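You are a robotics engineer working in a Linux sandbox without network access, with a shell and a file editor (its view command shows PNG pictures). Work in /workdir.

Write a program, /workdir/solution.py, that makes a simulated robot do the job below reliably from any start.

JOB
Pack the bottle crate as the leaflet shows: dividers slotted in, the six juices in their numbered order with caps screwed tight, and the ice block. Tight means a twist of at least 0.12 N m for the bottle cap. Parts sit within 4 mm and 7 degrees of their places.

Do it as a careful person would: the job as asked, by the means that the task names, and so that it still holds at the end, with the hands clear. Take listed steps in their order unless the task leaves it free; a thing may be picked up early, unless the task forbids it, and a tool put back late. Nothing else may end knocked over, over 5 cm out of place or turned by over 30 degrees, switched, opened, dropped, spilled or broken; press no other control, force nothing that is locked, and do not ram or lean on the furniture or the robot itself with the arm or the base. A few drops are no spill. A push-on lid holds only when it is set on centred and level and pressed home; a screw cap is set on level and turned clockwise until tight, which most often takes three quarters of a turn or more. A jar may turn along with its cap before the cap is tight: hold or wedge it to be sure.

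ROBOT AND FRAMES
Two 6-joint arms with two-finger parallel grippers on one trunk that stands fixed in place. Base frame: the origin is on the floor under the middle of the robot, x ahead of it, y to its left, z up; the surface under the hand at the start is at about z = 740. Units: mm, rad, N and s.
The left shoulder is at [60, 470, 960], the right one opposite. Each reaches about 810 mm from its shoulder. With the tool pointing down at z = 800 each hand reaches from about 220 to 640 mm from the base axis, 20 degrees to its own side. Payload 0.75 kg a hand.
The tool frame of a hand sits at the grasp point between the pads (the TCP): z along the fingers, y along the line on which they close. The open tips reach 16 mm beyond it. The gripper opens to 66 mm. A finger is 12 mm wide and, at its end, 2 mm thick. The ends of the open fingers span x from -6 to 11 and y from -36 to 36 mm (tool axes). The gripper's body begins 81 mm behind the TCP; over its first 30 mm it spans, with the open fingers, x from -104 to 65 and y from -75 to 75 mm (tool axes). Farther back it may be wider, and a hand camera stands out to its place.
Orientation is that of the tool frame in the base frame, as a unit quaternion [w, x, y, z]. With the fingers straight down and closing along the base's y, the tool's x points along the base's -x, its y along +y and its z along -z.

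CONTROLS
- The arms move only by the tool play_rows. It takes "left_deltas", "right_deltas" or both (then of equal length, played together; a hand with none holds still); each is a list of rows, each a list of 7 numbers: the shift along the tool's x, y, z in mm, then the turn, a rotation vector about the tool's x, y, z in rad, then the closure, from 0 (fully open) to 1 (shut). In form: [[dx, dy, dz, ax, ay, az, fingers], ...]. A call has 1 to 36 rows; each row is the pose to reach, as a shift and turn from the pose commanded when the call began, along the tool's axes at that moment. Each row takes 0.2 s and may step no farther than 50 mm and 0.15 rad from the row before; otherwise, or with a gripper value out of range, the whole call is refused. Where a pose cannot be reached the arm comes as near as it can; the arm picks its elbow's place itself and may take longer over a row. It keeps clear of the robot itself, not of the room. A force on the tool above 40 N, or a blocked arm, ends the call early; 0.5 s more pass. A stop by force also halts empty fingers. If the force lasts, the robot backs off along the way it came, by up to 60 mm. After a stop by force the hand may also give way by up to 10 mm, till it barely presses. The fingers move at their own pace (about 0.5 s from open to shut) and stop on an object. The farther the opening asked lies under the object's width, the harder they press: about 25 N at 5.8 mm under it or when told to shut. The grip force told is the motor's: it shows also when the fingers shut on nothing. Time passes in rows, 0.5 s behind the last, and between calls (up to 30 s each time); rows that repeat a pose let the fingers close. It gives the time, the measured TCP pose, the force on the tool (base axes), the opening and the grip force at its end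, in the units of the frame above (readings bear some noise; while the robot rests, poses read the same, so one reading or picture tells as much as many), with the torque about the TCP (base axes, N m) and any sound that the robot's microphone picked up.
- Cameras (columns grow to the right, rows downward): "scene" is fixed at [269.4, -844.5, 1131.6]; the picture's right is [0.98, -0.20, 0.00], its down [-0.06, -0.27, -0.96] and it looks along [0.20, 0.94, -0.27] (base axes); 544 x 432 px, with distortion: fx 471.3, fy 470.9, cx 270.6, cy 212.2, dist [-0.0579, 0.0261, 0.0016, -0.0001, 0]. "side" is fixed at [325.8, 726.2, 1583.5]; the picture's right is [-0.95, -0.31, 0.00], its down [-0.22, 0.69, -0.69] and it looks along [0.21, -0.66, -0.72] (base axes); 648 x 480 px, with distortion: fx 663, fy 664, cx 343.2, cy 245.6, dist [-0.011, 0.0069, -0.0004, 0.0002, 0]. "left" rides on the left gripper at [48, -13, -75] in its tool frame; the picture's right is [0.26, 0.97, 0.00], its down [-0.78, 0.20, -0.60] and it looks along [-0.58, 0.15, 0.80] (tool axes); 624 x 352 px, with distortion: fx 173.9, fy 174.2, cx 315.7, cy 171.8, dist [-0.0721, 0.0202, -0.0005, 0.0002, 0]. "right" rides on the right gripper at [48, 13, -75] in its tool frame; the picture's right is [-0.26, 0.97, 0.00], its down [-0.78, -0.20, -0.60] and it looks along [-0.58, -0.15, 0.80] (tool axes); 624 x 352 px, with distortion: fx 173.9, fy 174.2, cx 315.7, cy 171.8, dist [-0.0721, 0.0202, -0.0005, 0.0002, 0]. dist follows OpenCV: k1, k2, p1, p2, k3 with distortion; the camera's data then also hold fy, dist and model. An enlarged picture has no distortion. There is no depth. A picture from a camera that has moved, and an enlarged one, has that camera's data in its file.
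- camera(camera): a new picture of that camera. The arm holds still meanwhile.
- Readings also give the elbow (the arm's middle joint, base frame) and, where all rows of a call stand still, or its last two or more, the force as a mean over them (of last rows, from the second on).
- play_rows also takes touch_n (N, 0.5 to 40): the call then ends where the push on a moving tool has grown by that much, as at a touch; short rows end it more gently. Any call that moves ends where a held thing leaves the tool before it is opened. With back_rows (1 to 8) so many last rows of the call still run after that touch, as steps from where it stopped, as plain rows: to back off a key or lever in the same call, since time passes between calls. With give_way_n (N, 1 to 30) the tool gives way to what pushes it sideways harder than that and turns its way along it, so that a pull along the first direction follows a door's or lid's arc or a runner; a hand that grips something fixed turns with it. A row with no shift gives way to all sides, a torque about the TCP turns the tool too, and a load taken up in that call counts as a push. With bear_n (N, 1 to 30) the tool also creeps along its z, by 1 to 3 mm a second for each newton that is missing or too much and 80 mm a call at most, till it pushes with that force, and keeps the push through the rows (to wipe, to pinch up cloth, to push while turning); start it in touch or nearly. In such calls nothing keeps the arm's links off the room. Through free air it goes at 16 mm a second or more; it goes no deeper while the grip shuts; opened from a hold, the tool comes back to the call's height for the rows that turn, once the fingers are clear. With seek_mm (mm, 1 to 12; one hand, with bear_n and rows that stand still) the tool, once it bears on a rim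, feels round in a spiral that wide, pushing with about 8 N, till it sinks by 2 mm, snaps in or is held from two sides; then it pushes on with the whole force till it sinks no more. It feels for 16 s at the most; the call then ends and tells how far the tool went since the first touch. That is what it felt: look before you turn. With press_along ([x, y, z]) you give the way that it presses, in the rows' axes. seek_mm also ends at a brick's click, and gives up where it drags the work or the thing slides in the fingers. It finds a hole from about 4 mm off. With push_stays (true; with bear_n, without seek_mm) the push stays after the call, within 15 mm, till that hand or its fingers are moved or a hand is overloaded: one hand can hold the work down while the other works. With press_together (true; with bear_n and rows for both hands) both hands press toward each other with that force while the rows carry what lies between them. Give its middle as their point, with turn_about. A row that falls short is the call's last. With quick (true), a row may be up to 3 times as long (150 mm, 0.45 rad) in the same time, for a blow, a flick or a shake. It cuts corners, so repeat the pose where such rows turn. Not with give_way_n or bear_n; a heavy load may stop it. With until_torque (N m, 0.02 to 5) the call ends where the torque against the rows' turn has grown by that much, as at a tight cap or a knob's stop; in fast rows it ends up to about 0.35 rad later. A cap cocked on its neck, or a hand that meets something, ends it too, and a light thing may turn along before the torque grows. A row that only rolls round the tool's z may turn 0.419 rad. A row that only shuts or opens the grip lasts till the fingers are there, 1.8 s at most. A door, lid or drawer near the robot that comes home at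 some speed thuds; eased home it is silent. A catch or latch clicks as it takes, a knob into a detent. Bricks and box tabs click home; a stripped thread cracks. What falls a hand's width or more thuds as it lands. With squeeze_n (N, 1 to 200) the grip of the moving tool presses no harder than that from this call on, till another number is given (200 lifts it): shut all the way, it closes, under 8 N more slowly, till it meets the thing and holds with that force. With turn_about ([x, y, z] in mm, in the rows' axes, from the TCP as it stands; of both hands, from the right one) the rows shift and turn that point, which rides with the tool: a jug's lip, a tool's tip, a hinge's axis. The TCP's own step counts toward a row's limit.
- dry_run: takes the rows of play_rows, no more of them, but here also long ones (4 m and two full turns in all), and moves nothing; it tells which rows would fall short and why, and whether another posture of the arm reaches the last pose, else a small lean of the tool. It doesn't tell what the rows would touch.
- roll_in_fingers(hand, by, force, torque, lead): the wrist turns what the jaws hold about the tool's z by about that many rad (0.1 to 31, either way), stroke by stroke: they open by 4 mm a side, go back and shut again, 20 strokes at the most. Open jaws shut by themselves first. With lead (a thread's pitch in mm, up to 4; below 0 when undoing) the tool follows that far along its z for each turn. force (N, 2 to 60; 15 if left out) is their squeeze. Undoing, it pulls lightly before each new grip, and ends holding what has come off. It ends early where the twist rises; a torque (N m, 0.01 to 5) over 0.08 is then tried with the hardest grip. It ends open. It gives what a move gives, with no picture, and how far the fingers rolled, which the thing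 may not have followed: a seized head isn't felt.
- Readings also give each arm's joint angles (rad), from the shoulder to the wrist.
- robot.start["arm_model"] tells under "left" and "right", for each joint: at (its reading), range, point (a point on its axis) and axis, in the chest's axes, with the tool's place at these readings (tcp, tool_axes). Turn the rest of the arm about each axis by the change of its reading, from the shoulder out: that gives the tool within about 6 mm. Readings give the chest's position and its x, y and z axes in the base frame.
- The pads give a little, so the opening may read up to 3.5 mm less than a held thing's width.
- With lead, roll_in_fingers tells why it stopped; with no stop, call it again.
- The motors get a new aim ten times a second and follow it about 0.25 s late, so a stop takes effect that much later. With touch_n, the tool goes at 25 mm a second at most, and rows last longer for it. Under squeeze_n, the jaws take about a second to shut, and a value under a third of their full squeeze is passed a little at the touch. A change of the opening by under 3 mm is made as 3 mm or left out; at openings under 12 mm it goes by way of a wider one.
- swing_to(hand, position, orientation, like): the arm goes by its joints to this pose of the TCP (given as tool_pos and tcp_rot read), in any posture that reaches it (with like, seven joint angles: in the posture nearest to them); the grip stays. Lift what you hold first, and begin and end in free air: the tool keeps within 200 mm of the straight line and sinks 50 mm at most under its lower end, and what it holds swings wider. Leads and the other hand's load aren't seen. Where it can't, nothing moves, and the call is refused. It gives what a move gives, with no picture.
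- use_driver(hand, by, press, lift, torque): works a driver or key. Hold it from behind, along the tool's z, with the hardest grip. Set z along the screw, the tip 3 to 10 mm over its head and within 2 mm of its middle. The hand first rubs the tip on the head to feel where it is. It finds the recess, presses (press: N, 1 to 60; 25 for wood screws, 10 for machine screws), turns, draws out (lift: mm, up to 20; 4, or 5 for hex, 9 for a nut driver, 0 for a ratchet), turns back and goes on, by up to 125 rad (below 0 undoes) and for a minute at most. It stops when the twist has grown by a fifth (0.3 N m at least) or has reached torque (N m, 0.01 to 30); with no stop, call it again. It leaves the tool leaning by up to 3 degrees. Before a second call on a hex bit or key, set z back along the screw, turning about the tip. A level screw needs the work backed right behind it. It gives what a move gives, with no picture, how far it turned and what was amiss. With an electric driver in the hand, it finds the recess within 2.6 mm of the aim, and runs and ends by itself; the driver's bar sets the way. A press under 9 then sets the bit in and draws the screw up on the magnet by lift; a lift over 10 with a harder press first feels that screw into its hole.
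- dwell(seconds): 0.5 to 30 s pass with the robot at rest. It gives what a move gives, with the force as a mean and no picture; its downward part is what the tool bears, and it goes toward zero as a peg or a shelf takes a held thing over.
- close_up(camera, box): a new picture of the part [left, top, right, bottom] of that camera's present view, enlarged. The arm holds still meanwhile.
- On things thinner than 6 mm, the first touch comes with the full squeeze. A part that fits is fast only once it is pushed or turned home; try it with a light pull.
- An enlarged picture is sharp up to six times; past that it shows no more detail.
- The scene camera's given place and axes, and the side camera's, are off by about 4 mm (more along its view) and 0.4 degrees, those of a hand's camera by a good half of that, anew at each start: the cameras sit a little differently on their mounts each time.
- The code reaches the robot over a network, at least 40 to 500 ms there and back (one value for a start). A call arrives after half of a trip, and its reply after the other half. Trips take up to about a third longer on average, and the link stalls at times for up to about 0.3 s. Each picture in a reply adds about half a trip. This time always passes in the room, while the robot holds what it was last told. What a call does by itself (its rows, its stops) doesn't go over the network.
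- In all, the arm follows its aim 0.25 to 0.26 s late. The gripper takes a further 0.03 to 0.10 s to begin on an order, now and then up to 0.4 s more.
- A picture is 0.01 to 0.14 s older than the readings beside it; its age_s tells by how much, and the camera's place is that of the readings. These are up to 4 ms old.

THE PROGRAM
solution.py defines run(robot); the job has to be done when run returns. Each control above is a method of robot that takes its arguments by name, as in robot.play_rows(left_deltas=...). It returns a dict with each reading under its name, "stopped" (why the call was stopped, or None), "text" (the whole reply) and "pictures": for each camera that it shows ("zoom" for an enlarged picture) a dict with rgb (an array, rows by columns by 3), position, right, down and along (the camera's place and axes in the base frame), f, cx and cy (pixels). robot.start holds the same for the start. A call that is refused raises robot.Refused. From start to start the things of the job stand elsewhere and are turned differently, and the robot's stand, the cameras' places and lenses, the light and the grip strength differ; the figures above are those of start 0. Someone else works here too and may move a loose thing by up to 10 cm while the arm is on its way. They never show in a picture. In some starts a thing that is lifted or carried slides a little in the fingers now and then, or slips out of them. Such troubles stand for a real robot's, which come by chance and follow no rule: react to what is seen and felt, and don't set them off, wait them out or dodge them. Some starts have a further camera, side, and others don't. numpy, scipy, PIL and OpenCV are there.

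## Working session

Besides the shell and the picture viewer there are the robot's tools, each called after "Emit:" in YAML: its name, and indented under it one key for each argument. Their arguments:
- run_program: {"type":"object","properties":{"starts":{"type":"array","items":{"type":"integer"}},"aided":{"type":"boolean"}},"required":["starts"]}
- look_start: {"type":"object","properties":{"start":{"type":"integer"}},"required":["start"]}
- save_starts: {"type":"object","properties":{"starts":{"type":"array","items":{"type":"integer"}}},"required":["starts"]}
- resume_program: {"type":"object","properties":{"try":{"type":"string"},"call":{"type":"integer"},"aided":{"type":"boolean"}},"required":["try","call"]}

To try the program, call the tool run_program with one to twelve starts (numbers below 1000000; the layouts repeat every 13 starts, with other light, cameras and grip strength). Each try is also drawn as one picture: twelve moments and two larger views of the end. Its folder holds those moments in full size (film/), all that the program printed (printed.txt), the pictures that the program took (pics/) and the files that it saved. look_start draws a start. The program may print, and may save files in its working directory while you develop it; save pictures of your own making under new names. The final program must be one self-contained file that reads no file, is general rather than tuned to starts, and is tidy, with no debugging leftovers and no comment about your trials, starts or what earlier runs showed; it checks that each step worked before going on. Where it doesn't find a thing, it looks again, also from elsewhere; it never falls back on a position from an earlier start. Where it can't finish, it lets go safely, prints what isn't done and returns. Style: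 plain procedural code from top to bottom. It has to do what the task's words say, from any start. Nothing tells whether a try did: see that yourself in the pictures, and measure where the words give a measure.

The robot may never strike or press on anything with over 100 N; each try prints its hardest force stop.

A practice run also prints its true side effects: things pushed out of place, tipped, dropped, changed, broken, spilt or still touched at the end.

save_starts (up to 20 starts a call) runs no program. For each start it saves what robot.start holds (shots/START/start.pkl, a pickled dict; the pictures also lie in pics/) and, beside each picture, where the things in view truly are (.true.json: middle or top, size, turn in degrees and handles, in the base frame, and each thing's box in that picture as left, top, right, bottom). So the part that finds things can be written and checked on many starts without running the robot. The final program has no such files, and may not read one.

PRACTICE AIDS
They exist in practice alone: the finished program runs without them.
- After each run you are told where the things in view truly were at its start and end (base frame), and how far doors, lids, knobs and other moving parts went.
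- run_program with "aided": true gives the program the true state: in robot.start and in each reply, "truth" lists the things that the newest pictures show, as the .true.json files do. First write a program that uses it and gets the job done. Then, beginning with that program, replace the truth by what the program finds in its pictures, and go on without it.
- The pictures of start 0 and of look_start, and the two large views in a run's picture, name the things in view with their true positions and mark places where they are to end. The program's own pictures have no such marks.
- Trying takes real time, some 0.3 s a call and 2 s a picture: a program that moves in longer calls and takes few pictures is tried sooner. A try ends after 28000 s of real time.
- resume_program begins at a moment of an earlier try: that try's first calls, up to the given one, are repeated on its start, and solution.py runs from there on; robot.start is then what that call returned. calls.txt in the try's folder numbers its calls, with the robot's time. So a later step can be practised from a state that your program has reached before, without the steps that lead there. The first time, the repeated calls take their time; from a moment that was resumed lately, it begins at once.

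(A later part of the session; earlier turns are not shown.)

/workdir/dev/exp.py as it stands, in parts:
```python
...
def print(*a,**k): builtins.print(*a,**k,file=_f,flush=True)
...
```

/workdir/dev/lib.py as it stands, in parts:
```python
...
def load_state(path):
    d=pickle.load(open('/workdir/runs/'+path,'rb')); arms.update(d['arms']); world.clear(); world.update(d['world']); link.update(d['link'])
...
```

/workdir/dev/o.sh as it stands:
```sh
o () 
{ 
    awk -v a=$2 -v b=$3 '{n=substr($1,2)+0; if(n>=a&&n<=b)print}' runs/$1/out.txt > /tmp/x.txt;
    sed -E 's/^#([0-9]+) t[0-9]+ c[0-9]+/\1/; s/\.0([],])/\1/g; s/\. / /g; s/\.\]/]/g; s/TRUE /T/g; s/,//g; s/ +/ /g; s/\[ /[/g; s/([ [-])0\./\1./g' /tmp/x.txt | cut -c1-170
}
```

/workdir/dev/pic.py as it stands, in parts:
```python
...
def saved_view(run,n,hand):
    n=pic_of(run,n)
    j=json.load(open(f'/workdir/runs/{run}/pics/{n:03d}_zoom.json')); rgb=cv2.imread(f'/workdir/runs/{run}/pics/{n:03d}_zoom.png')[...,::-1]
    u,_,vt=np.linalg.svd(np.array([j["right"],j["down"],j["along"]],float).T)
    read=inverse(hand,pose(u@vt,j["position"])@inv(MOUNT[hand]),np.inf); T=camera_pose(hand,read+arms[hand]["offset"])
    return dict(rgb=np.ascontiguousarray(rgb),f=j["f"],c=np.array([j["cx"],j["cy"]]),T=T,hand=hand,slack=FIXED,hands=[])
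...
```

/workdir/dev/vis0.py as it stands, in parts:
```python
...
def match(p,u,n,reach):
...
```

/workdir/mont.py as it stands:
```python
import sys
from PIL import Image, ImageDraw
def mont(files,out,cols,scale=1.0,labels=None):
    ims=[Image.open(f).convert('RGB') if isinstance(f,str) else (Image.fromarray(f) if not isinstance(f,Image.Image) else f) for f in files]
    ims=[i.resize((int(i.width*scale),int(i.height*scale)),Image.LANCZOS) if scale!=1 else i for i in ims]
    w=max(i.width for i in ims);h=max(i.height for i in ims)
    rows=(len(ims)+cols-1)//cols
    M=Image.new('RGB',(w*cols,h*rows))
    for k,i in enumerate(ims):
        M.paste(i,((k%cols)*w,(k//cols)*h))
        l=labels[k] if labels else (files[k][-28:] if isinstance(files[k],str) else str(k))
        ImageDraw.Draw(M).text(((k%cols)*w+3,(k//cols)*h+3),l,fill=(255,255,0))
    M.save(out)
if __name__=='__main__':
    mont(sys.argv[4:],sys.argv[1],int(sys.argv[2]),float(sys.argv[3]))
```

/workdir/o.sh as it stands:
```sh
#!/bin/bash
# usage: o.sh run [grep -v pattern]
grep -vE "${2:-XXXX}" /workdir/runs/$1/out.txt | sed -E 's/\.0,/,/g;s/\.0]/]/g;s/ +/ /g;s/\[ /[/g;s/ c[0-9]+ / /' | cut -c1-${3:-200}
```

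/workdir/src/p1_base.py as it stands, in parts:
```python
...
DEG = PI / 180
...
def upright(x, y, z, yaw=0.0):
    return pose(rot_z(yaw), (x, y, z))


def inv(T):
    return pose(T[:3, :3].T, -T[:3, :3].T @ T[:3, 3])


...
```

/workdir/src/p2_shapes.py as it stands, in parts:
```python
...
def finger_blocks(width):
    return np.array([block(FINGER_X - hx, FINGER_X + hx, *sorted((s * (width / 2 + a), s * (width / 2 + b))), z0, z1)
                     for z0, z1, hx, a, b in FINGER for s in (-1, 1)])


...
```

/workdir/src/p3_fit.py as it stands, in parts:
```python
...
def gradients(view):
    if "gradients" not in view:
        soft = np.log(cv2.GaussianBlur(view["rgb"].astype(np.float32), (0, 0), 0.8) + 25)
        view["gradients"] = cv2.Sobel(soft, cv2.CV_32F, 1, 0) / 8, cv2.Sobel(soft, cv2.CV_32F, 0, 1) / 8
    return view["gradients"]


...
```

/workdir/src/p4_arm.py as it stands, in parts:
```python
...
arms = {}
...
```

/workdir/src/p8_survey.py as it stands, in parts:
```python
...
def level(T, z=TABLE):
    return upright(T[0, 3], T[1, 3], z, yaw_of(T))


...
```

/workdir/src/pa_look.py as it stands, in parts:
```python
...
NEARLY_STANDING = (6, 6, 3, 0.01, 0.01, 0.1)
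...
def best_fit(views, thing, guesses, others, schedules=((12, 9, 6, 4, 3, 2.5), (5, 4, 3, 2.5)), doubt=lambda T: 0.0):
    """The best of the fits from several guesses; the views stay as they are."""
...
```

```bash
cd /workdir; ls runs/047_start53 | grep -vE "^o[0-9]|^state|^k_"; ls runs/047_start53/film | head -30; . dev/o.sh; o 047_start54 868 940 | cut -c1-150
```

```text
calls.txt
film
film.png
out.txt
pics
printed.txt
rec.pkl
solution.py
00_0s.png
01_43s.png
02_90s.png
03_169s.png
04_236s.png
05_335s.png
06_463s.png
07_636s.png
08_830s.png
09_1025s.png
10_1200s.png
11_1397s.png
869 plan ice right lean .00 cost .89 drop 18.00 <337.2 -141.0 746.8 y7.7 t0.1> [] draw [0 0 0]
872 refind ice right <492.0 -185.8 732.7 y91.6 t1.2> 1.00 174 moved [2.6 -4.9 -7.3] T[490 -186 784] y91.0 t0 err [1 0 -7.3] .6
874 at grip ice [.7 .1 .2] [0 -.1 .3]
875 shut ice 21.50 33.10
879 own (0.93 178 array([.8 -.6 .9]))
880 held ice [.9] 2 in hand [-1.7 1 -12.4] [-.1 -.4 .3] T[336 -142 942] y7.0 t1 err [-.4 1 4.1] .3
880 line up [-1.6 .3 11.6] [.4 .2 -.7]
882 own (0.93 167 array([-.6 .1 -1.2]))
883 held ice [.94] 2 in hand [.1 -1.3 3.7] [.3 .3 0 ] T[337 -143 929] y8.0 t1 err [-.2 -.3 1.1] .0
883 line up [-1.1 -2.4 -1.7] [-.9 .7 -.1]
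884 lowered 74.00 [-1.3 -.1 -1 ] [-.1 1.4 .3]
885 own (0.94 118 array([-.5 -.5 .3]))
886 held ice [.81] 2 in hand [.1 -0 .3] [-.1 0 0 ] T[336 -141 856] y8.0 t2 err [-.5 .2 .6] .2
886 line up [-1 -.5 -2.4] [.1 .4 .4]
887 lowered 53.00 [-.7 -1.6 -1.1] [.9 1.1 -.1]
888 own (0.83 101 array([.2 -.1 -3.2]))
889 held ice [.82] 2 in hand [-.1 1.3 -4 ] [-.1 -.1 -0 ] T[336 -142 837] y7.0 t1 err [-.9 1.3 4.1] .8
889 entered 6.48 [-.5 -.1 6.4] [-49.5 -.2 6.3] [48.5 -.1 6.5]
889 CAUGHT .00
891 own (0.79 112 array([.4 0 .8]))
892 held ice [.83] 2 in hand [-0 0 -.2] [0 -0 0] T[336 -142 856] y7.0 t1 err [-.3 1.2 4.2] .7
892 line up [-0 -.7 3.7] [.1 -.3 -0 ]
896 own (0.96 110 array([.3 .3 .2]))
897 held ice [.75] 2 in hand [-.1 .2 -.5] [0 .1 -0 ] T[335 -142 851] y7.0 t1 err [-.2 2.4 5.1] .6
897 line up [-1.1 .5 .3] [-.2 .3 0 ]
898 lowered 53.00 [-.3 -.2 .2] [1 .9 -.2]
899 own (0.95 96 array([-.1 -.4 .9]))
900 held ice [.83] 2 in hand [.2 -.1 .4] [-0 -.2 0 ] T[336 -143 830] y7.0 t1 err [-.7 2 4.6] .6
900 entered -.97 [-.1 -.7 -1 ] [-49.1 -.7 -1.1] [48.9 -.7 -1 ]
901 lowered 42.67 [-1.2 -1.3 -.3] [-.7 0 .1]
902 lowered 32.33 [-.7 -.5 1.5] [-1.3 -1.4 3.4]
903 lowered 22.00 [2 .3 5.6] [.8 -1.8 9.3]
903 CAUGHT .00
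905 own (0.96 107 array([-.1 .7 1.9]))
906 held ice [.69] 2 in hand [-0 -.2 .6] [-0 0 -0] T[338 -141 858] y7.0 t1 err [-.1 1.6 4.1] .5
906 line up [1.5 1.1 2.5] [.2 -.1 -.3]
910 own (0.81 116 array([.8 -.4 -2.8]))
911 held ice [.83] 2 in hand [-.1 .5 -1.6] [.3 .1 0 ] T[335 -142 854] y7.0 t1 err [.2 1.7 5.9] .6
911 line up [-1 -.8 4.2] [-.3 .2 -0 ]
915 own (0.97 106 array([.9 0 1.1]))
916 held ice [.7] 2 in hand [.1 -.4 1.3] [-.3 -.1 -0 ] T[337 -143 851] y7.0 t1 err [-.2 1.2 4.2] .6
916 line up [.6 -1 -2.3] [.1 -.1 -.1]
917 lowered 53.00 [.2 -.6 1.1] [1 1 .7]
918 own (0.97 96 array([-.4 -.3 -.3]))
919 held ice [.81] 2 in hand [-0 0 -.1] [0 0 -0] T[336 -143 832] y7.0 t1 err [-.4 1.8 4.6] .5
919 entered 1.76 [-0 -1.3 1.5] [-49 -1.1 1.7] [49 -1.5 1.3]
920 lowered 42.67 [-.2 -1.2 .8] [1.1 .6 .1]
921 lowered 32.33 [-.8 -1.1 .5] [.8 -.4 .8]
922 lowered 22.00 [.1 .2 5.3] [-1.4 -2.5 9.3]
922 CAUGHT .00
924 own (0.94 117 array([-.2 .2 .8]))
925 held ice [.7] 2 in hand [-0 -.3 .9] [-.1 .1 0 ] T[335 -141 858] y7.0 t1 err [-.1 1.2 3.3] .6
925 line up [-.9 -.3 2.3] [.3 -0 0 ]
926 lowered 53.00 [-.5 -.8 .8] [1.1 .7 .4]
927 own (0.85 101 array([.4 -.3 -2.4]))
928 held ice [.81] 2 in hand [.1 .1 -.5] [.1 -.1 -0 ] T[336 -142 835] y7.0 t1 err [-.9 1.8 3.7] .5
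928 entered 4.14 [-.2 -.4 4 ] [-49.2 -.2 4 ] [48.8 -.5 4 ]
929 lowered 42.67 [-2 .3 -0 ] [1.5 .5 .1]
930 lowered 32.33 [-.3 -.8 .9] [.9 -.5 1.3]
931 lowered 22.00 [1.4 .7 4.7] [-1.7 -2.4 13.5]
935 own (0.92 180 array([-.9 .4 2.5]))
936 seated ice 2 [2.1 3.5 1 ] [1.3 -.6 .1] .96 112 [.2 .6 1.2] T[338 -140 790] y7.0 t0 err [-.3 2.1 1.8] .9
936 CHECKPOINT ice
936 slide rack rack right <654.4 -314.3 740.0 y-84.6 t0.0> lean .00 .00
938 refind rack right <592.1 -315.8 738.9 y-86.6 t0.6> .72 328 moved [9.8 .2 -1.1] 
```

```bash
cd /workdir; sed -n 90,171p src/p2_shapes.py; python3 mont.py m.png 2 1.0 runs/047_start54/o*_872_refindice.jpg runs/046_start56/o*_865_refindice.jpg  && python3 - <<'E'
import cv2,glob,numpy as np
a=[cv2.imread(glob.glob('/workdir/runs/'+p)[0]) for p in ('047_start54/o*_872_refindice.jpg','046_start56/o*_865_refindice.jpg')]
b=cv2.imread(glob.glob('/workdir/runs/047_start54/o*_900_fitice.jpg')[0])
cv2.imwrite('/workdir/m.png',np.vstack([np.hstack(a),b]))
E
```

```text
def rounded_silhouette(a, b, radius, eye, outward=(), step=2.5):
    """Where the eye's rays graze a cylinder from a to b, on the side given by the outward directions."""
    a, b = np.array(a, float), np.array(b, float)
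    axis = (b - a) / norm(b - a)
    to_eye = eye - a - axis * ((eye - a) @ axis)
    if norm(to_eye) < 1.05 * radius:
        return []
    u, c = to_eye / norm(to_eye), radius / norm(to_eye)
    normals = [c * u + s * math.sqrt(1 - c * c) * cross(axis, u) for s in (-1, 1)]
    return [segment(a + radius * n, b + radius * n, step) for n in normals if all(n @ o >= 0 for o in outward)]


def box_edges(lo, hi, step=3.0, margin=2.0):
    parts = []
    for i in range(3):
        if hi[i] - lo[i] > 3 * margin:
            for u in (lo, hi):
                for v in (lo, hi):
                    a = np.zeros(3)
                    a[(i + 1) % 3], a[(i + 2) % 3] = u[(i + 1) % 3], v[(i + 2) % 3]
                    parts.append(segment(a + np.eye(3)[i] * (lo[i] + margin), a + np.eye(3)[i] * (hi[i] - margin), step))
    return parts


def plate_edges(kind):
    h, parts = HALF_LENGTH[kind], []
    slots, z0, z1 = ((-28, 28), 30, 54) if kind == "long" else ((0,), 4, 28)
    stops = [-h] + list(slots) + [h]
    broken = [(a + 5, b - 5) for a, b in zip(stops, stops[1:])]
    for y in (-2, 2):
        parts += [segment((a, y, 58), (b, y, 58)) for a, b in (broken if kind == "long" else [(4 - h, h - 4)])]
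        parts += [segment((a, y, 0), (b, y, 0)) for a, b in (broken if kind == "short" else [(4 - h, h - 4)])]
        parts += [segment((x, y, 4), (x, y, 54), 2.0) for x in (-h, h)]
    return parts


def crate_edges():
    parts = box_edges((-106, -62, 0), (106, 62, 66))
    parts += [segment((-96, y, 66), (96, y, 66)) for y in (-54, 54)]
    return parts + [segment((x, -52, 66), (x, 52, 66)) for x in (-98, 66, 72, 98)]


def rack_edges():
    parts = box_edges((-60.3, -53.2, 0), (60.3, 53.2, 6))
    return parts + [segment((lo[0] + 2, y, 22), (hi[0] - 2, y, 22), 5.0) for lo, hi in RAILS for y in (lo[1], hi[1])]


SHARP_EDGES = {"crate": np.vstack(crate_edges()), "rack": np.vstack(rack_edges()),
               "long": np.vstack(plate_edges("long")), "short": np.vstack(plate_edges("short"))}
BODY_CORNER = 10.0
BOTTLE_RINGS = [(outline(23.4, BODY_CORNER, 1.0), 0.0), (outline(24.1, BODY_CORNER, 47.6), 0.0), (outline(24.1, BODY_CORNER, 85.7), 0.0),
                (outline(15.3, 15.3, 104.3), 0.5)]
SHOULDER_RING, NECK_TOP = outline(23.4, BODY_CORNER, 90.0), outline(12.9, 12.9, 127.8, 1.5)
CAP_TOP, CAP_FOOT = outline(16.4, 16.4, 15.7, 1.5), outline(16.5, 16.5, 0.2, 1.5)
ICE_ROUND = 5.0


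def edges_of(kind, eye):
    """Edge points of a thing as seen from the eye, both in the thing's frame."""
    if kind in SHARP_EDGES:
        return SHARP_EDGES[kind]
    if kind == "cap":
        return np.vstack([CAP_TOP, facing(CAP_FOOT, eye)] + rounded_silhouette((0, 0, 1), (0, 0, 15), CAP_RADIUS, eye, (), 1.5))
    if kind == "bottle":
        parts = [NECK_TOP, facing(SHOULDER_RING * (1, 1, 1, -1, -1, 1), eye, 0.0)] + [facing(ring, eye, rise) for ring, rise in BOTTLE_RINGS]
        parts += rounded_silhouette((0, 0, 108), (0, 0, 126), NECK_RADIUS, eye)
        c = 23.5 - BODY_CORNER
        for x in (-1, 1):
            for y in (-1, 1):
                parts += rounded_silhouette((c * x, c * y, 5), (c * x, c * y, 88), BODY_CORNER, eye, ((x, 0, 0), (0, y, 0)))
        return np.vstack(parts)
    half, middle, axes, parts = np.array([50, 11, 44]) - ICE_ROUND, np.array([0, 0, 44]), np.eye(3), []
    for i in range(3):
        for s in (-1, 1):
            for t in (-1, 1):
                u, v = s * axes[(i + 1) % 3], t * axes[(i + 2) % 3]
                a = middle + (u + v) * half
                parts += rounded_silhouette(a - axes[i] * half, a + axes[i] * half, ICE_ROUND, eye, (u, v), 2.0)
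    return np.vstack(parts)
```

View /workdir/m.png

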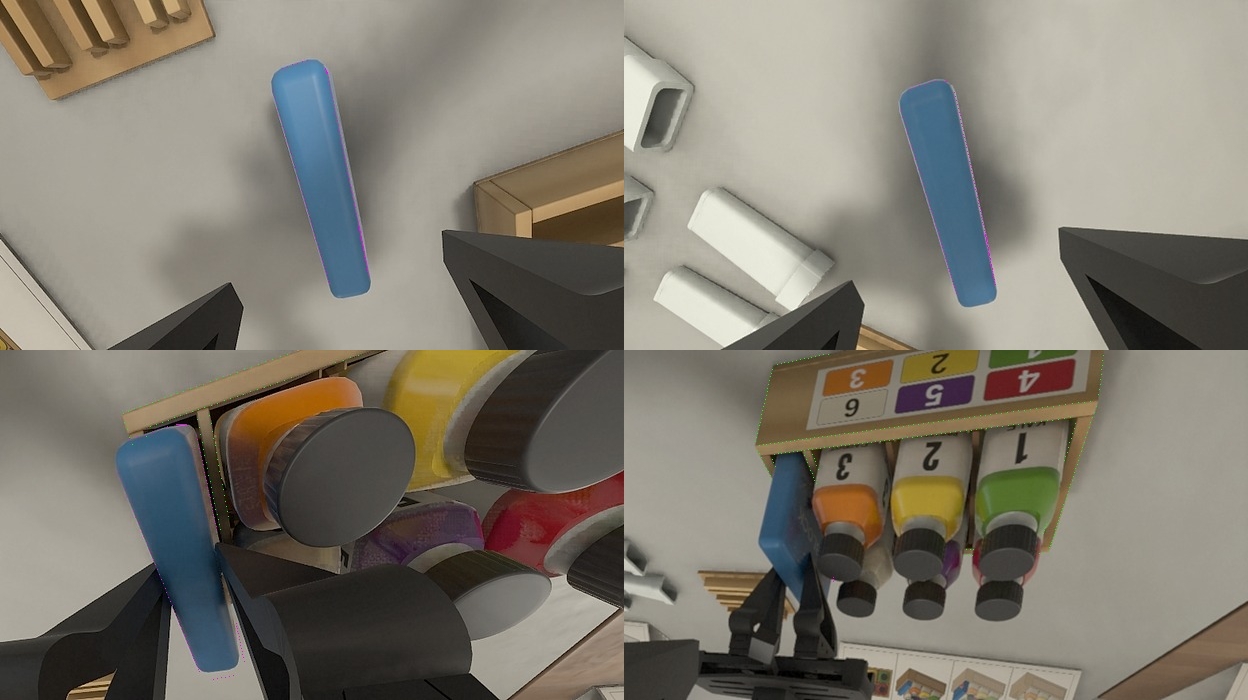

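```bash
cd /workdir; cat dev/pic.py; cat dev/w1.py | head -30; grep -h "refind ice" runs/04[3-7]_*/out.txt | wc -l; for r in runs/04[5-7]_*; do grep -H "refind ice" $r/out.txt | sed -E 's/runs\///; s/\/out.txt:/ /; s/ t[0-9]+ c[0-9]+ refind ice//; s/moved.*err/err/' | cut -c1-120; done
```

```text
exec(open('/workdir/dev/lib.py').read())
def pic_of(run,call):
    calls=[int(l.split()[0]) for l in open(f'/workdir/runs/{run}/calls.txt') if 'close_up' in l]
    pics=sorted(int(f.split('/')[-1].split('_')[0]) for f in glob.glob(f'/workdir/runs/{run}/pics/*_zoom.json'))
    assert len(calls)==len(pics),(len(calls),len(pics))
    return pics[calls.index(call)]
def saved_view(run,n,hand):
    n=pic_of(run,n)
    j=json.load(open(f'/workdir/runs/{run}/pics/{n:03d}_zoom.json')); rgb=cv2.imread(f'/workdir/runs/{run}/pics/{n:03d}_zoom.png')[...,::-1]
    u,_,vt=np.linalg.svd(np.array([j["right"],j["down"],j["along"]],float).T)
    read=inverse(hand,pose(u@vt,j["position"])@inv(MOUNT[hand]),np.inf); T=camera_pose(hand,read+arms[hand]["offset"])
    return dict(rgb=np.ascontiguousarray(rgb),f=j["f"],c=np.array([j["cx"],j["cy"]]),T=T,hand=hand,slack=FIXED,hands=[])
if __name__=='__main__':
  load_state('042_start34/state_201.pkl'); out=[]
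  for n in (264,330):
    v=saved_view('042_start34',n,'left'); img=v['rgb'].copy(); print(v['T'][:3,3])
    for x,z,c in((185,838,(255,0,0)),(175,830,(0,255,0)),(185,740,(0,0,255))):
        u,Y=pixels(v,segment((x,-500,z),(x,500,z),5)[:,:3])
        for a,b in u[in_frame(v,u,Y)].astype(int): img[b,a]=c
    out.append(img)
  cv2.imwrite('/workdir/m.png',cv2.resize(np.vstack(out)[...,::-1],None,fx=1.7,fy=1.7))
exec(open('/workdir/dev/mock.py').read().split("if __name__")[0])
def at(run,state,call,name):
    load_state(f'{run}/state_{state}.pkl')
    R=pickle.load(open(f'/workdir/runs/{run}/rec.pkl','rb'))
    M.update(q={},w={h:66 for h in SIDE},log=[],rows=0,picks=[],watch=[])
    for r in R:
        if r[0]<=call: M['q'][r[4]]=r[11]; 
    return R
if __name__=='__main__':
    at('041_start24',105,115,'short b')
    world['short b'].pop('base'); T=world['crate']['T']@raised(SEATS['short'][0],68)
    arms['right'].update(held='short b',grip=inv(T)@tool('right')); M['w']['right']=3
    trace=_t
    for t in world.values(): trace(t['name'],t['T'])
    trace(tool('right'),tool('left'))
    hand='left'
    points = apply(held_things()[0]["T"], THING_BALLS['short'][::3, :3])
    busy = coarse_arm(OTHER[hand], joints(OTHER[hand]))
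    busy = np.vstack([busy, busy - (0, 0, 70, 0), np.append(apply(tool(OTHER[hand]), (0, 0, -115)), 125)])
    oc = apply(world["crate"]["T"], SHARP_EDGES["crate"][::6, :3])
    middle = (2 * points.mean(0) + world["crate"]["T"][:3, 3]) / 3
    for T,q in view_poses(hand, middle, (290, 350, 410), (1.05, 0.85,0.6,0.35)):
        trace(T,lean_of(T),camera_pose(hand,q)[:3,3].round(),sight_of(hand,q,points),sight_of(hand,q,oc),gap_between_arms(coarse_arm(hand, q), busy))
    print(gap_between_arms(coarse_arm(hand,joints(hand)),busy))
    for T,q in view_poses(hand, middle, (290, 350, 410), (1.05,)):
        path=find_way(hand, joints(hand), T, finger_balls(OPENING), in_the_way(None))
        trace(T, path and [int(gap_between_arms(coarse_arm(hand, q), busy)) for q in path])
    print(watch(hand,points))
47
045_start47 #1083 right <510.8 -170.5 736.6 y164.3 t0.8> 0.91 174 err [ 0.2  2.6 -3.4] 0.3
045_start48 #897 left <656.1 162.3 735.7 y103.2 t0.1> 0.96 180 err [ 1.1 -1.8 -4.3] 0.2
045_start48 #912 right <472.0 59.1 739.8 y104.1 t0.1> 1.00 80 err [ 0.1  0.1 -0.2] 0.1
045_start49 #821 left <773.9 406.3 737.3 y27.6 t0.8> 0.95 180 err [-1.1  4.9 -2.7] 0.6
045_start49 #837 left <550.9 337.0 736.8 y71.9 t0.1> 0.93 135 err [-3.1  3.  -3.2] -0.1
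045_start50 #792 right <637.0 -46.1 738.7 y21.0 t0.3> 0.99 174 err [ 5.8  1.9 -1.3] -0.0
045_start50 #807 left <367.9 143.1 733.7 y21.0 t0.4> 1.00 174 err [-1.   1.8 -6.3] 0.0
045_start50 #1026 left <368.2 146.2 733.7 y20.5 t0.6> 1.00 174 err [ 0.1  1.8 -6.3] -0.5
046_start51 #844 right <670.3 -65.1 740.4 y7.5 t0.1> 0.91 180 err [ 7.3 -1.1  0.4] -0.5
046_start51 #859 left <310.9 181.5 734.5 y52.7 t1.3> 1.00 174 err [ 8.6 -2.5 -5.5] -0.3
046_start55 #796 right <636.8 -47.9 739.0 y86.7 t0.6> 0.95 174 err [-7.1  3.7 -1. ] -0.3
046_start55 #884 right <452.3 -239.0 732.7 y133.8 t0.1> 1.00 96 err [-6.7 -0.  -7.3] -0.2
046_start56 #69 right <507.2 -171.3 732.9 y104.4 t1.5> 1.00 174 err [ 0.3  4.  -7.1] 0.4
046_start56 #865 right <368.6 -318.0 732.6 y58.7 t0.0> 1.00 96 err [-0.3  2.  -7.4] 0.7
046_start56 #895 right <404.8 -195.6 733.6 y40.8 t0.1> 1.00 96 err [-1.2  2.4 -6.4] -0.2
046_start59 #907 left <673.1 262.8 738.4 y79.1 t0.2> 0.99 141 err [-2.1  0.9 -1.6] 0.1
046_start59 #924 right <293.3 -202.3 739.9 y125.3 t0.5> 0.93 174 err [-1.8 -1.  -0.1] 0.3
047_start52 #847 right <375.8 205.1 739.6 y69.0 t0.4> 0.98 141 err [ 1.1  3.1 -0.4] 0.0
047_start52 #863 right <349.8 -259.8 738.1 y115.5 t0.2> 0.99 135 err [-1.1  0.4 -1.9] 0.5
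047_start53 #821 right <576.6 -63.9 738.9 y-2.0 t0.1> 0.93 135 err [-4.3  0.1 -1.1] -1.0
047_start54 #856 right <643.3 -11.9 740.3 y93.1 t0.2> 0.97 141 err [0.4 1.  0.3] 0.1
047_start54 #872 right <492.0 -185.8 732.7 y91.6 t1.2> 1.00 174 err [ 1.   0.  -7.3] 0.6
047_start57 #827 right <666.7 -36.4 740.1 y172.9 t0.1> 0.97 96 err [-5.3  2.5  0.1] -0.1
047_start57 #844 right <452.0 -220.0 737.1 y172.3 t0.8> 0.99 174 err [-0.6  2.1 -2.9] 0.3
```

```bash
cd /workdir; cat > dev/x2.py <<'E'
exec(open('/workdir/dev/pic.py').read().split("if __name__")[0])
import re
cases=[]
for d in sorted(glob.glob('/workdir/runs/04[5-7]_*')):
    run=d.split('/')[-1]; states=sorted(int(f.split('_')[-1][:-4]) for f in glob.glob(d+'/state_*.pkl'))
    for l in open(d+'/out.txt'):
        m=re.match(r'#(\d+) .*refind ice (\w+) <([-\d.]+) ([-\d.]+) ([-\d.]+) y([-\d.]+)',l)
        if m:
            n=int(m[1]); load_state(f'{run}/state_{max(s for s in states if s<n)}.pkl')
            try: v=saved_view(run,n,m[2])
            except Exception as e: continue
            v['hands']=[(inv(arms[m[2]]['mount']),finger_blocks(66))]; gradients(v)
            cases.append((v,upright(float(m[3]),float(m[4]),float(m[5]),float(m[6])*DEG)))
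for r in (5,6,7,8,9,10):
    ICE_ROUND=float(r); zs=[];sc=[]
    for v,T in cases:
        t=best_fit([dict(v)],dict(name='ice',kind='ice',T=T,slack=NEARLY_STANDING),[T],[],((5,4,3,2.5),)); zs.append(t['T'][2,3]-740); sc.append(t['score'])
    print(r,np.round(zs).astype(int),'mean %.1f sd %.1f score %.3f'%(np.mean(zs),np.std(zs),np.mean(sc)))
E
python3 dev/x2.py
```

```text
5 [-4 -4  0 -1 -5 -1 -6 -6  0 -5 -1 -8 -7 -8 -9 -2  0  0 -3 -2  0 -9  0 -2] mean -3.5 sd 3.1 score 0.956
6 [-4 -3  0 -1 -5 -1 -6 -5  1 -5  0 -8 -6 -8 -8 -1  1  1 -2 -1  1 -7  1 -2] mean -2.8 sd 3.0 score 0.957
7 [-4  0  0 -1 -4  0 -5 -5  1 -4  1 -7 -6 -7 -7  0  1  1 -1  0  1 -5  1 -1] mean -2.1 sd 2.9 score 0.948
8 [-4 -5  1  0 -3  0 -5 -5  1 -3  1 -6 -6 -7 -7  0  2  2 -4  1  2 -6  1 -1] mean -2.1 sd 3.1 score 0.950
9 [-3 -5  0 -1 -2  0 -4 -4  1 -3  0 -6 -6 -6 -6  0  3 -1 -4  0  2 -6  1  0] mean -2.0 sd 2.8 score 0.938
10 [-3 -5  0 -1 -3  0 -4 -3  1 -3 -2 -7 -6 -7 -7 -2  4 -1 -3 -1  2 -5  0  1] mean -2.3 sd 3.0 score 0.939
```

```bash
cd /workdir; python3 - <<'E'
s=open('dev/x2.py').read()
s=s[:s.index('for r in (5')]+'''
src=open('/workdir/src/p2_shapes.py').read(); src=src[src.index('def edges_of'):].replace('np.array([50, 11, 44])','np.array(HALF)'); exec(src)
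for HALF in ([50,11,44],[50,10.5,44],[50,10,44],[49,11,44],[49,10.5,44]):
  for r in (6,8):
    ICE_ROUND=float(r); zs=[];sc=[]
    for v,T in cases:
        t=best_fit([dict(v)],dict(name='ice',kind='ice',T=T,slack=NEARLY_STANDING),[T,level(T)],[],((5,4,3,2.5),)); zs.append(t['T'][2,3]-740); sc.append(t['score'])
    print(HALF,r,np.round(zs).astype(int),'mean %.1f sd %.1f score %.3f'%(np.mean(zs),np.std(zs),np.mean(sc)))
'''
open('dev/x3.py','w').write(s)
E
python3 dev/x3.py
```

```text
[50, 11, 44] 6 [-4 -3  0 -1 -5 -1 -6 -5  1 -4  0 -8 -6 -8 -8 -1  1  1 -2 -1  1 -7  1 -2] mean -2.7 sd 3.0 score 0.968
[50, 11, 44] 8 [-4 -5  1  0 -3  0 -5 -5  1 -3  1 -6 -6 -7 -7  0  2  2 -4  1  2 -6  1 -1] mean -2.1 sd 3.1 score 0.951
[50, 10.5, 44] 6 [-1  0  0 -1 -1  0 -1 -1  1 -1  1 -4  1 -3 -4  0  5  1  0  0  1 -4  1 -4] mean -0.5 sd 2.0 score 0.950
[50, 10.5, 44] 8 [-3  0  1  0 -3 -1 -6 -6  1 -6  1 -7 -7  0  0 -1  3  1 -2  0  2 -7  1 -3] mean -1.8 sd 3.2 score 0.947
[50, 10, 44] 6 [ 0  0  0 -1 -3 -1 -6 -6  1 -5  2 -7 -7 -7 -6  1  0  1 -2  0  1 -7  0 -3] mean -2.4 sd 3.2 score 0.952
[50, 10, 44] 8 [-3 -4  1 -1 -3  0 -6 -6  1 -6  1 -7 -7 -7 -6  0  0  0 -2  0  1 -7  1 -3] mean -2.8 sd 3.1 score 0.881
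[49, 11, 44] 6 [-4 -3  0 -1 -4  0 -6 -6  1 -5  0 -7 -6 -8 -8 -1  1  1 -2 -1  1 -7  1 -2] mean -2.7 sd 3.0 score 0.967
[49, 11, 44] 8 [-4 -5  1  0 -3  0 -5 -4  1 -4  1 -6 -6 -7 -7  0  2  2 -4  1  2 -7  1  0] mean -2.0 sd 3.2 score 0.951
[49, 10.5, 44] 6 [-1  0  0 -1  0 -1 -1 -2  1 -1  1 -4 -4 -4 -3  0  4  2  0  0  1 -4  1 -3] mean -0.8 sd 1.9 score 0.952
[49, 10.5, 44] 8 [-3  0  1 -1 -3  0 -6 -6  1 -5  1 -7 -7 -7 -6  0  4  1 -2  0  2 -7  1 -3] mean -2.3 sd 3.5 score 0.959
```

```bash
cd /workdir; python3 - <<'E'
import re,glob,numpy as np,collections
D=collections.defaultdict(list)
for f in glob.glob('runs/04[3-7]_*/out.txt'):
    for l in open(f):
        m=re.match(r'#(\d+) .*refind (\w+).* (left|right) <([-\d.]+) ([-\d.]+) ([-\d.]+) y[^>]*> ([\d.]+)',l)
        if m and float(m[7])>0.5: D[m[2]].append(float(m[6])-740)
for k,v in D.items(): print(k,len(v),np.percentile(v,[0,2,10,50,90,98,100]).round(1))
E
. dev/o.sh; for a in "047_start52 905 945" "047_start57 876 900" "046_start55 900 925" "046_start59 945 962"; do o $a | grep -E "seated|PRESS|lowered|entered"; echo; done
```

```text
cap 139 [-1.3 -1.1 -0.4  0.5  1.3  1.9  2.1]
long 16 [4.4 4.5 4.7 5.5 6.4 6.5 6.5]
short 41 [2.2 3.  4.  5.3 6.3 7.4 8. ]
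bottle 109 [-4.  -3.2 -2.6 -0.8  1.2  2.1  2.8]
crate 163 [-7.9 -2.9 -1.   0.   1.4  1.7  2.5]
ice 47 [-8.5 -8.2 -7.8 -5.5 -0.2  0.5  1.2]
rack 24 [-4.6 -4.5 -4.  -0.8  0.7  1.7  1.8]
906 lowered 53.00 [-.6 -1.2 -2.2] [.5 -.6 .5]
908 entered -1.59 [-1.3 -.3 -1.7] [-50.3 -.5 -1.6] [47.7 -.1 -1.7]
909 lowered 42.67 [-1.4 -1.6 -1.3] [.7 1.3 .2]
910 lowered 32.33 [-.9 -1.1 -1.4] [-1.6 -2.4 .9]
911 lowered 22.00 [-.4 -1 -.9] [.6 -.4 1.1]
916 seated ice 2 [-1.6 -1.6 5.9] [-.3 -1.2 -.2] .78 195 [.2 .2 .9] T[380 -118 790] y24.0 t0 err [-1.7 1.7 5.8] .2
916 PRESS HOME ice
927 seated ice 2 [-2.3 -2.1 -.4] [-.7 1.1 -.4] .93 121 [.3 .4 .4] T[381 -117 790] y24.0 t0 err [-1.1 .4 .8] -.1

876 entered -1.54 [.8 -.1 -1.6] [-48.2 -.8 -1.6] [49.8 .6 -1.6]
877 lowered 41.67 [-1.9 .6 -1.4] [.4 .4 1.4]
878 lowered 30.33 [-.6 .3 0 ] [-.2 -.2 1.9]
879 lowered 19.00 [.1 -.5 -.5] [1 .5 1.5]
884 seated ice 2 [-1.5 .4 4.7] [.3 1.6 -.4] .96 174 [.9 .1 1.3] T[369 -122 790] y-168.0 t0 err [-4.1 2.7 3.9] .4
884 PRESS HOME ice
894 seated ice 2 [-.7 .3 -.9] [.4 .3 -.7] .95 75 [1 1 1.2] T[370 -121 790] y-168.0 t0 err [-4.6 1.9 -.4] .2

903 lowered 53.00 [-.1 -.6 -1.1] [.2 1 .5]
905 entered -.23 [-.6 .6 -.5] [-49.6 .3 -.2] [48.4 .8 -.8]
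906 lowered 44.67 [.1 -.6 -.4] [.9 1.3 .8]
907 lowered 36.33 [-0 -.4 -.8] [.3 1.4 .6]
908 lowered 28.00 [-.4 -.8 -.5] [.9 .8 .5]
913 seated ice 2 [2.2 1 6.9] [.4 -.1 -.6] .83 218 [.3 .1 .7] T[387 -130 790] y13.0 t0 err [-7 1.7 6 ] .3
913 PRESS HOME ice
921 seated ice 2 [2.5 .6 -.8] [-.1 -.8 -.7] .84 148 [.3 .3 .5] T[387 -129 790] y14.0 t0 err [-6.1 .5 -1.3] -.9

946 entered -1.12 [1.7 -.1 -1.3] [-47.3 -.4 -1.5] [50.7 .1 -1.2]
947 lowered 42.67 [-.8 -1.2 -.5] [.9 1.8 .9]
948 lowered 32.33 [-1 -1.1 -1.1] [.6 1.7 .4]
949 lowered 22.00 [-.5 -.8 -1.3] [-.2 .2 1.3]
954 seated ice 2 [1.3 .8 4.1] [-.2 0 -.3] .92 206 [.1 .1 1.6] T[303 -86 790] y179.0 t0 err [-2.4 -.3 3.8] .5
954 PRESS HOME ice
962 seated ice 2 [3.1 2.7 -.9] [1 -1.7 -.6] .84 111 [.4 .5 .6] T[304 -86 790] y179.0 t0 err [-2.9 -.8 -.3] .1
```

```bash
cd /workdir; python3 - <<'E'
import cv2,glob,numpy as np
ims=[cv2.imread(glob.glob('/workdir/runs/'+p)[0]) for p in ('047_start54/o*_900_fitice.jpg','047_start52/o*_916_fitice.jpg')]
a=cv2.resize(ims[0][40:300,700:960],None,fx=2.4,fy=2.4,interpolation=cv2.INTER_CUBIC)
out=np.zeros((624+350,1248,3),np.uint8); out[:624,:624]=a; out[624:]=ims[1][:350]
cv2.imwrite('/workdir/m.png',out)
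E
sed -n 1,110p src/p3_fit.py
```

```text
# ---------------------------------------------------------------- fitting shapes to pictures
# A view is a picture with its camera's pose "T"; a thing has a "kind" and a pose "T".
# Both carry "slack": how far (mm, rad) the fit may shift and turn them in their own axes.

STANDING = (8, 8, 0.3, 0.002, 0.002, 0.15)
LOOSE = (8, 8, 8, 0.15, 0.15, 0.15)
BETWEEN_PADS = (8, 0.3, 8, 0.002, 0.15, 0.001)
FIXED = (0.01,) * 3 + (1e-4,) * 3
CALIBRATED = (1.2, 1.2, 1.2, 0.004, 0.004, 0.004)
UNCALIBRATED = (12, 12, 12, 0.07, 0.07, 0.07)


def pixels(view, P):
    Y = apply(inv(view["T"]), P)
    return Y[..., :2] / np.maximum(Y[..., 2:], 1.0) * view["f"] + view["c"], Y


def in_frame(view, u, Y, margin=3):
    h, w = view["rgb"].shape[:2]
    return (Y[..., 2] > 20) & (u[..., 0] > margin) & (u[..., 0] < w - 1 - margin) & (u[..., 1] > margin) & (u[..., 1] < h - 1 - margin)


def grid_pixels(view, grid, P):
    """Row and column, in the picture with a rim of one pixel, of the points P shifted to each place of the grid."""
    back = inv(view["T"])
    x, y, z = apply(back, grid).T.astype(np.float32)[..., None] + (back[:3, :3] @ P.T).astype(np.float32)[:, None]
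    scale = np.float32(view["f"]) / np.maximum(z, np.float32(0.01))
    return tuple(np.clip(v * scale + np.float32(c + 1.5), 0, size + 1).astype(np.int32)
                 for v, c, size in zip((y, x), view["c"][::-1], view["rgb"].shape))


def lookup(image, u):
    u = np.asarray(u, np.float32)
    return cv2.remap(image, u[..., 0], u[..., 1], cv2.INTER_LINEAR, borderValue=0)


def gradients(view):
    if "gradients" not in view:
        soft = np.log(cv2.GaussianBlur(view["rgb"].astype(np.float32), (0, 0), 0.8) + 25)
        view["gradients"] = cv2.Sobel(soft, cv2.CV_32F, 1, 0) / 8, cv2.Sobel(soft, cv2.CV_32F, 0, 1) / 8
    return view["gradients"]


def hidden(P, eye, T, blocks, shrink=0.3):
    """Which points have one of the blocks between them and the eye."""
    back = inv(T)
    eye = apply(back, eye)
    d = (apply(back, P) - eye).T[:, None]
    d = 1 / np.where(np.abs(d) < 1e-9, 1e-9, d).astype(np.float32)
    a, b = ((side - eye).T[..., None].astype(np.float32) * d for side in (blocks[:, 0] + shrink, blocks[:, 1] - shrink))
    enter, leave = np.minimum(a, b).max(0), np.maximum(a, b).min(0)
    return ((np.minimum(leave, 1) > enter) & (leave > 0)).any(0)


def unhidden(view, P, others):
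    """Which points lie in the picture and not behind the robot's platform, its hands or the other things."""
    eye = view["T"][:3, 3]
    seen = in_frame(view, *pixels(view, P))
    if eye[0] < PLATFORM[0]:
        seen &= (P[:, 2] - eye[2]) * (PLATFORM[0] - eye[0]) > (PLATFORM[1] - eye[2]) * (P[:, 0] - eye[0])
    for T, blocks in view["hands"]:
        seen[seen] = ~hidden(P[seen], eye, view["T"] @ T, blocks, -1.0)
    if seen.any():
        middle = P.mean(0)
        ray, size = middle - eye, np.linalg.norm(P - middle, axis=1).max()
        for other in others:
            d = other["T"][:3, 3] + other["T"][:3, 2] * HEIGHT[other["kind"]] / 2 - eye
            if norm(d - ray * min(max(d @ ray / (ray @ ray), 0), 1)) < size + EXTENT[other["kind"]]:
                seen[seen] = ~hidden(P[seen], eye, other["T"], SOLIDS[other["kind"]])
    return seen


def seen_edges(view, thing, others):
    edges = thing["edges"] if "edges" in thing else edges_of(thing["kind"], apply(inv(thing["T"]), view["T"][:3, 3]))
    return edges[unhidden(view, apply(thing["T"], edges[:, :3]), others)]


def project_edges(view, T, edges):
    P = apply(T, edges[:, :3])
    u, Y = pixels(view, P)
    t = pixels(view, P + 0.5 * edges[:, 3:] @ T[:3, :3].T)[0] - u
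    t /= np.linalg.norm(t, axis=1, keepdims=True) + 1e-9
    return P, Y, u, np.c_[-t[:, 1], t[:, 0]]


def match_edges(view, u, n, reach):
    """Distance along each normal to the likeliest edge of that direction, and that edge's strength."""
    s = np.arange(-reach, reach + 0.01, 0.5 if reach < 7 else 1.0)
    gx, gy = (lookup(g, u[:, None] + s[None, :, None] * n[:, None]) for g in gradients(view))
    nx, ny = n[:, None, :1].astype(np.float32), n[:, None, 1:].astype(np.float32)
    across, along = (np.sqrt(g * g @ np.ones(3, np.float32)) for g in (gx * nx + gy * ny, gy * nx - gx * ny))
    strength = np.maximum(across - along, 0)
    strength[:, 1:-1] *= (across[:, 1:-1] >= across[:, :-2]) & (across[:, 1:-1] > across[:, 2:])
    strength[:, [0, -1]] = 0
    merit = np.minimum(strength, 0.05 + 0.1 * strength) * np.exp(-0.5 * (s / (0.7 * reach)) ** 2)
    i, j = np.arange(len(u)), np.clip(merit.argmax(1), 1, len(s) - 2)
    curve = np.minimum(across[i, j - 1] - 2 * across[i, j] + across[i, j + 1], -1e-9)
    return s[j] + (s[1] - s[0]) * np.clip(0.5 * (across[i, j - 1] - across[i, j + 1]) / curve, -1, 1), strength[i, j]


def fit(views, things, others=(), reaches=(10, 8, 6, 4, 3, 2.5, 2.5)):
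    """Move views and things, within their slack, till the things' edges lie on the pictures' edges.

    Each thing gets a "score" (the share of its visible edges that was found), a "count" of
    visible edge points and a "spread" (the uncertainty of its pose).
    """
    items = list(views) + list(things)
    others = [t for t in things if t["kind"] in SOLIDS] + [o for o in others if all(o.get("name") != t.get("name") for t in things)]
    pivots = [apply(v["T"], (0, 0, 90)) for v in views] + [apply(t["T"], (0, 0, HEIGHT.get(t["kind"], 0) / 2)) for t in things]
    prior = 1 / np.concatenate([item["slack"] for item in items]) ** 2
```

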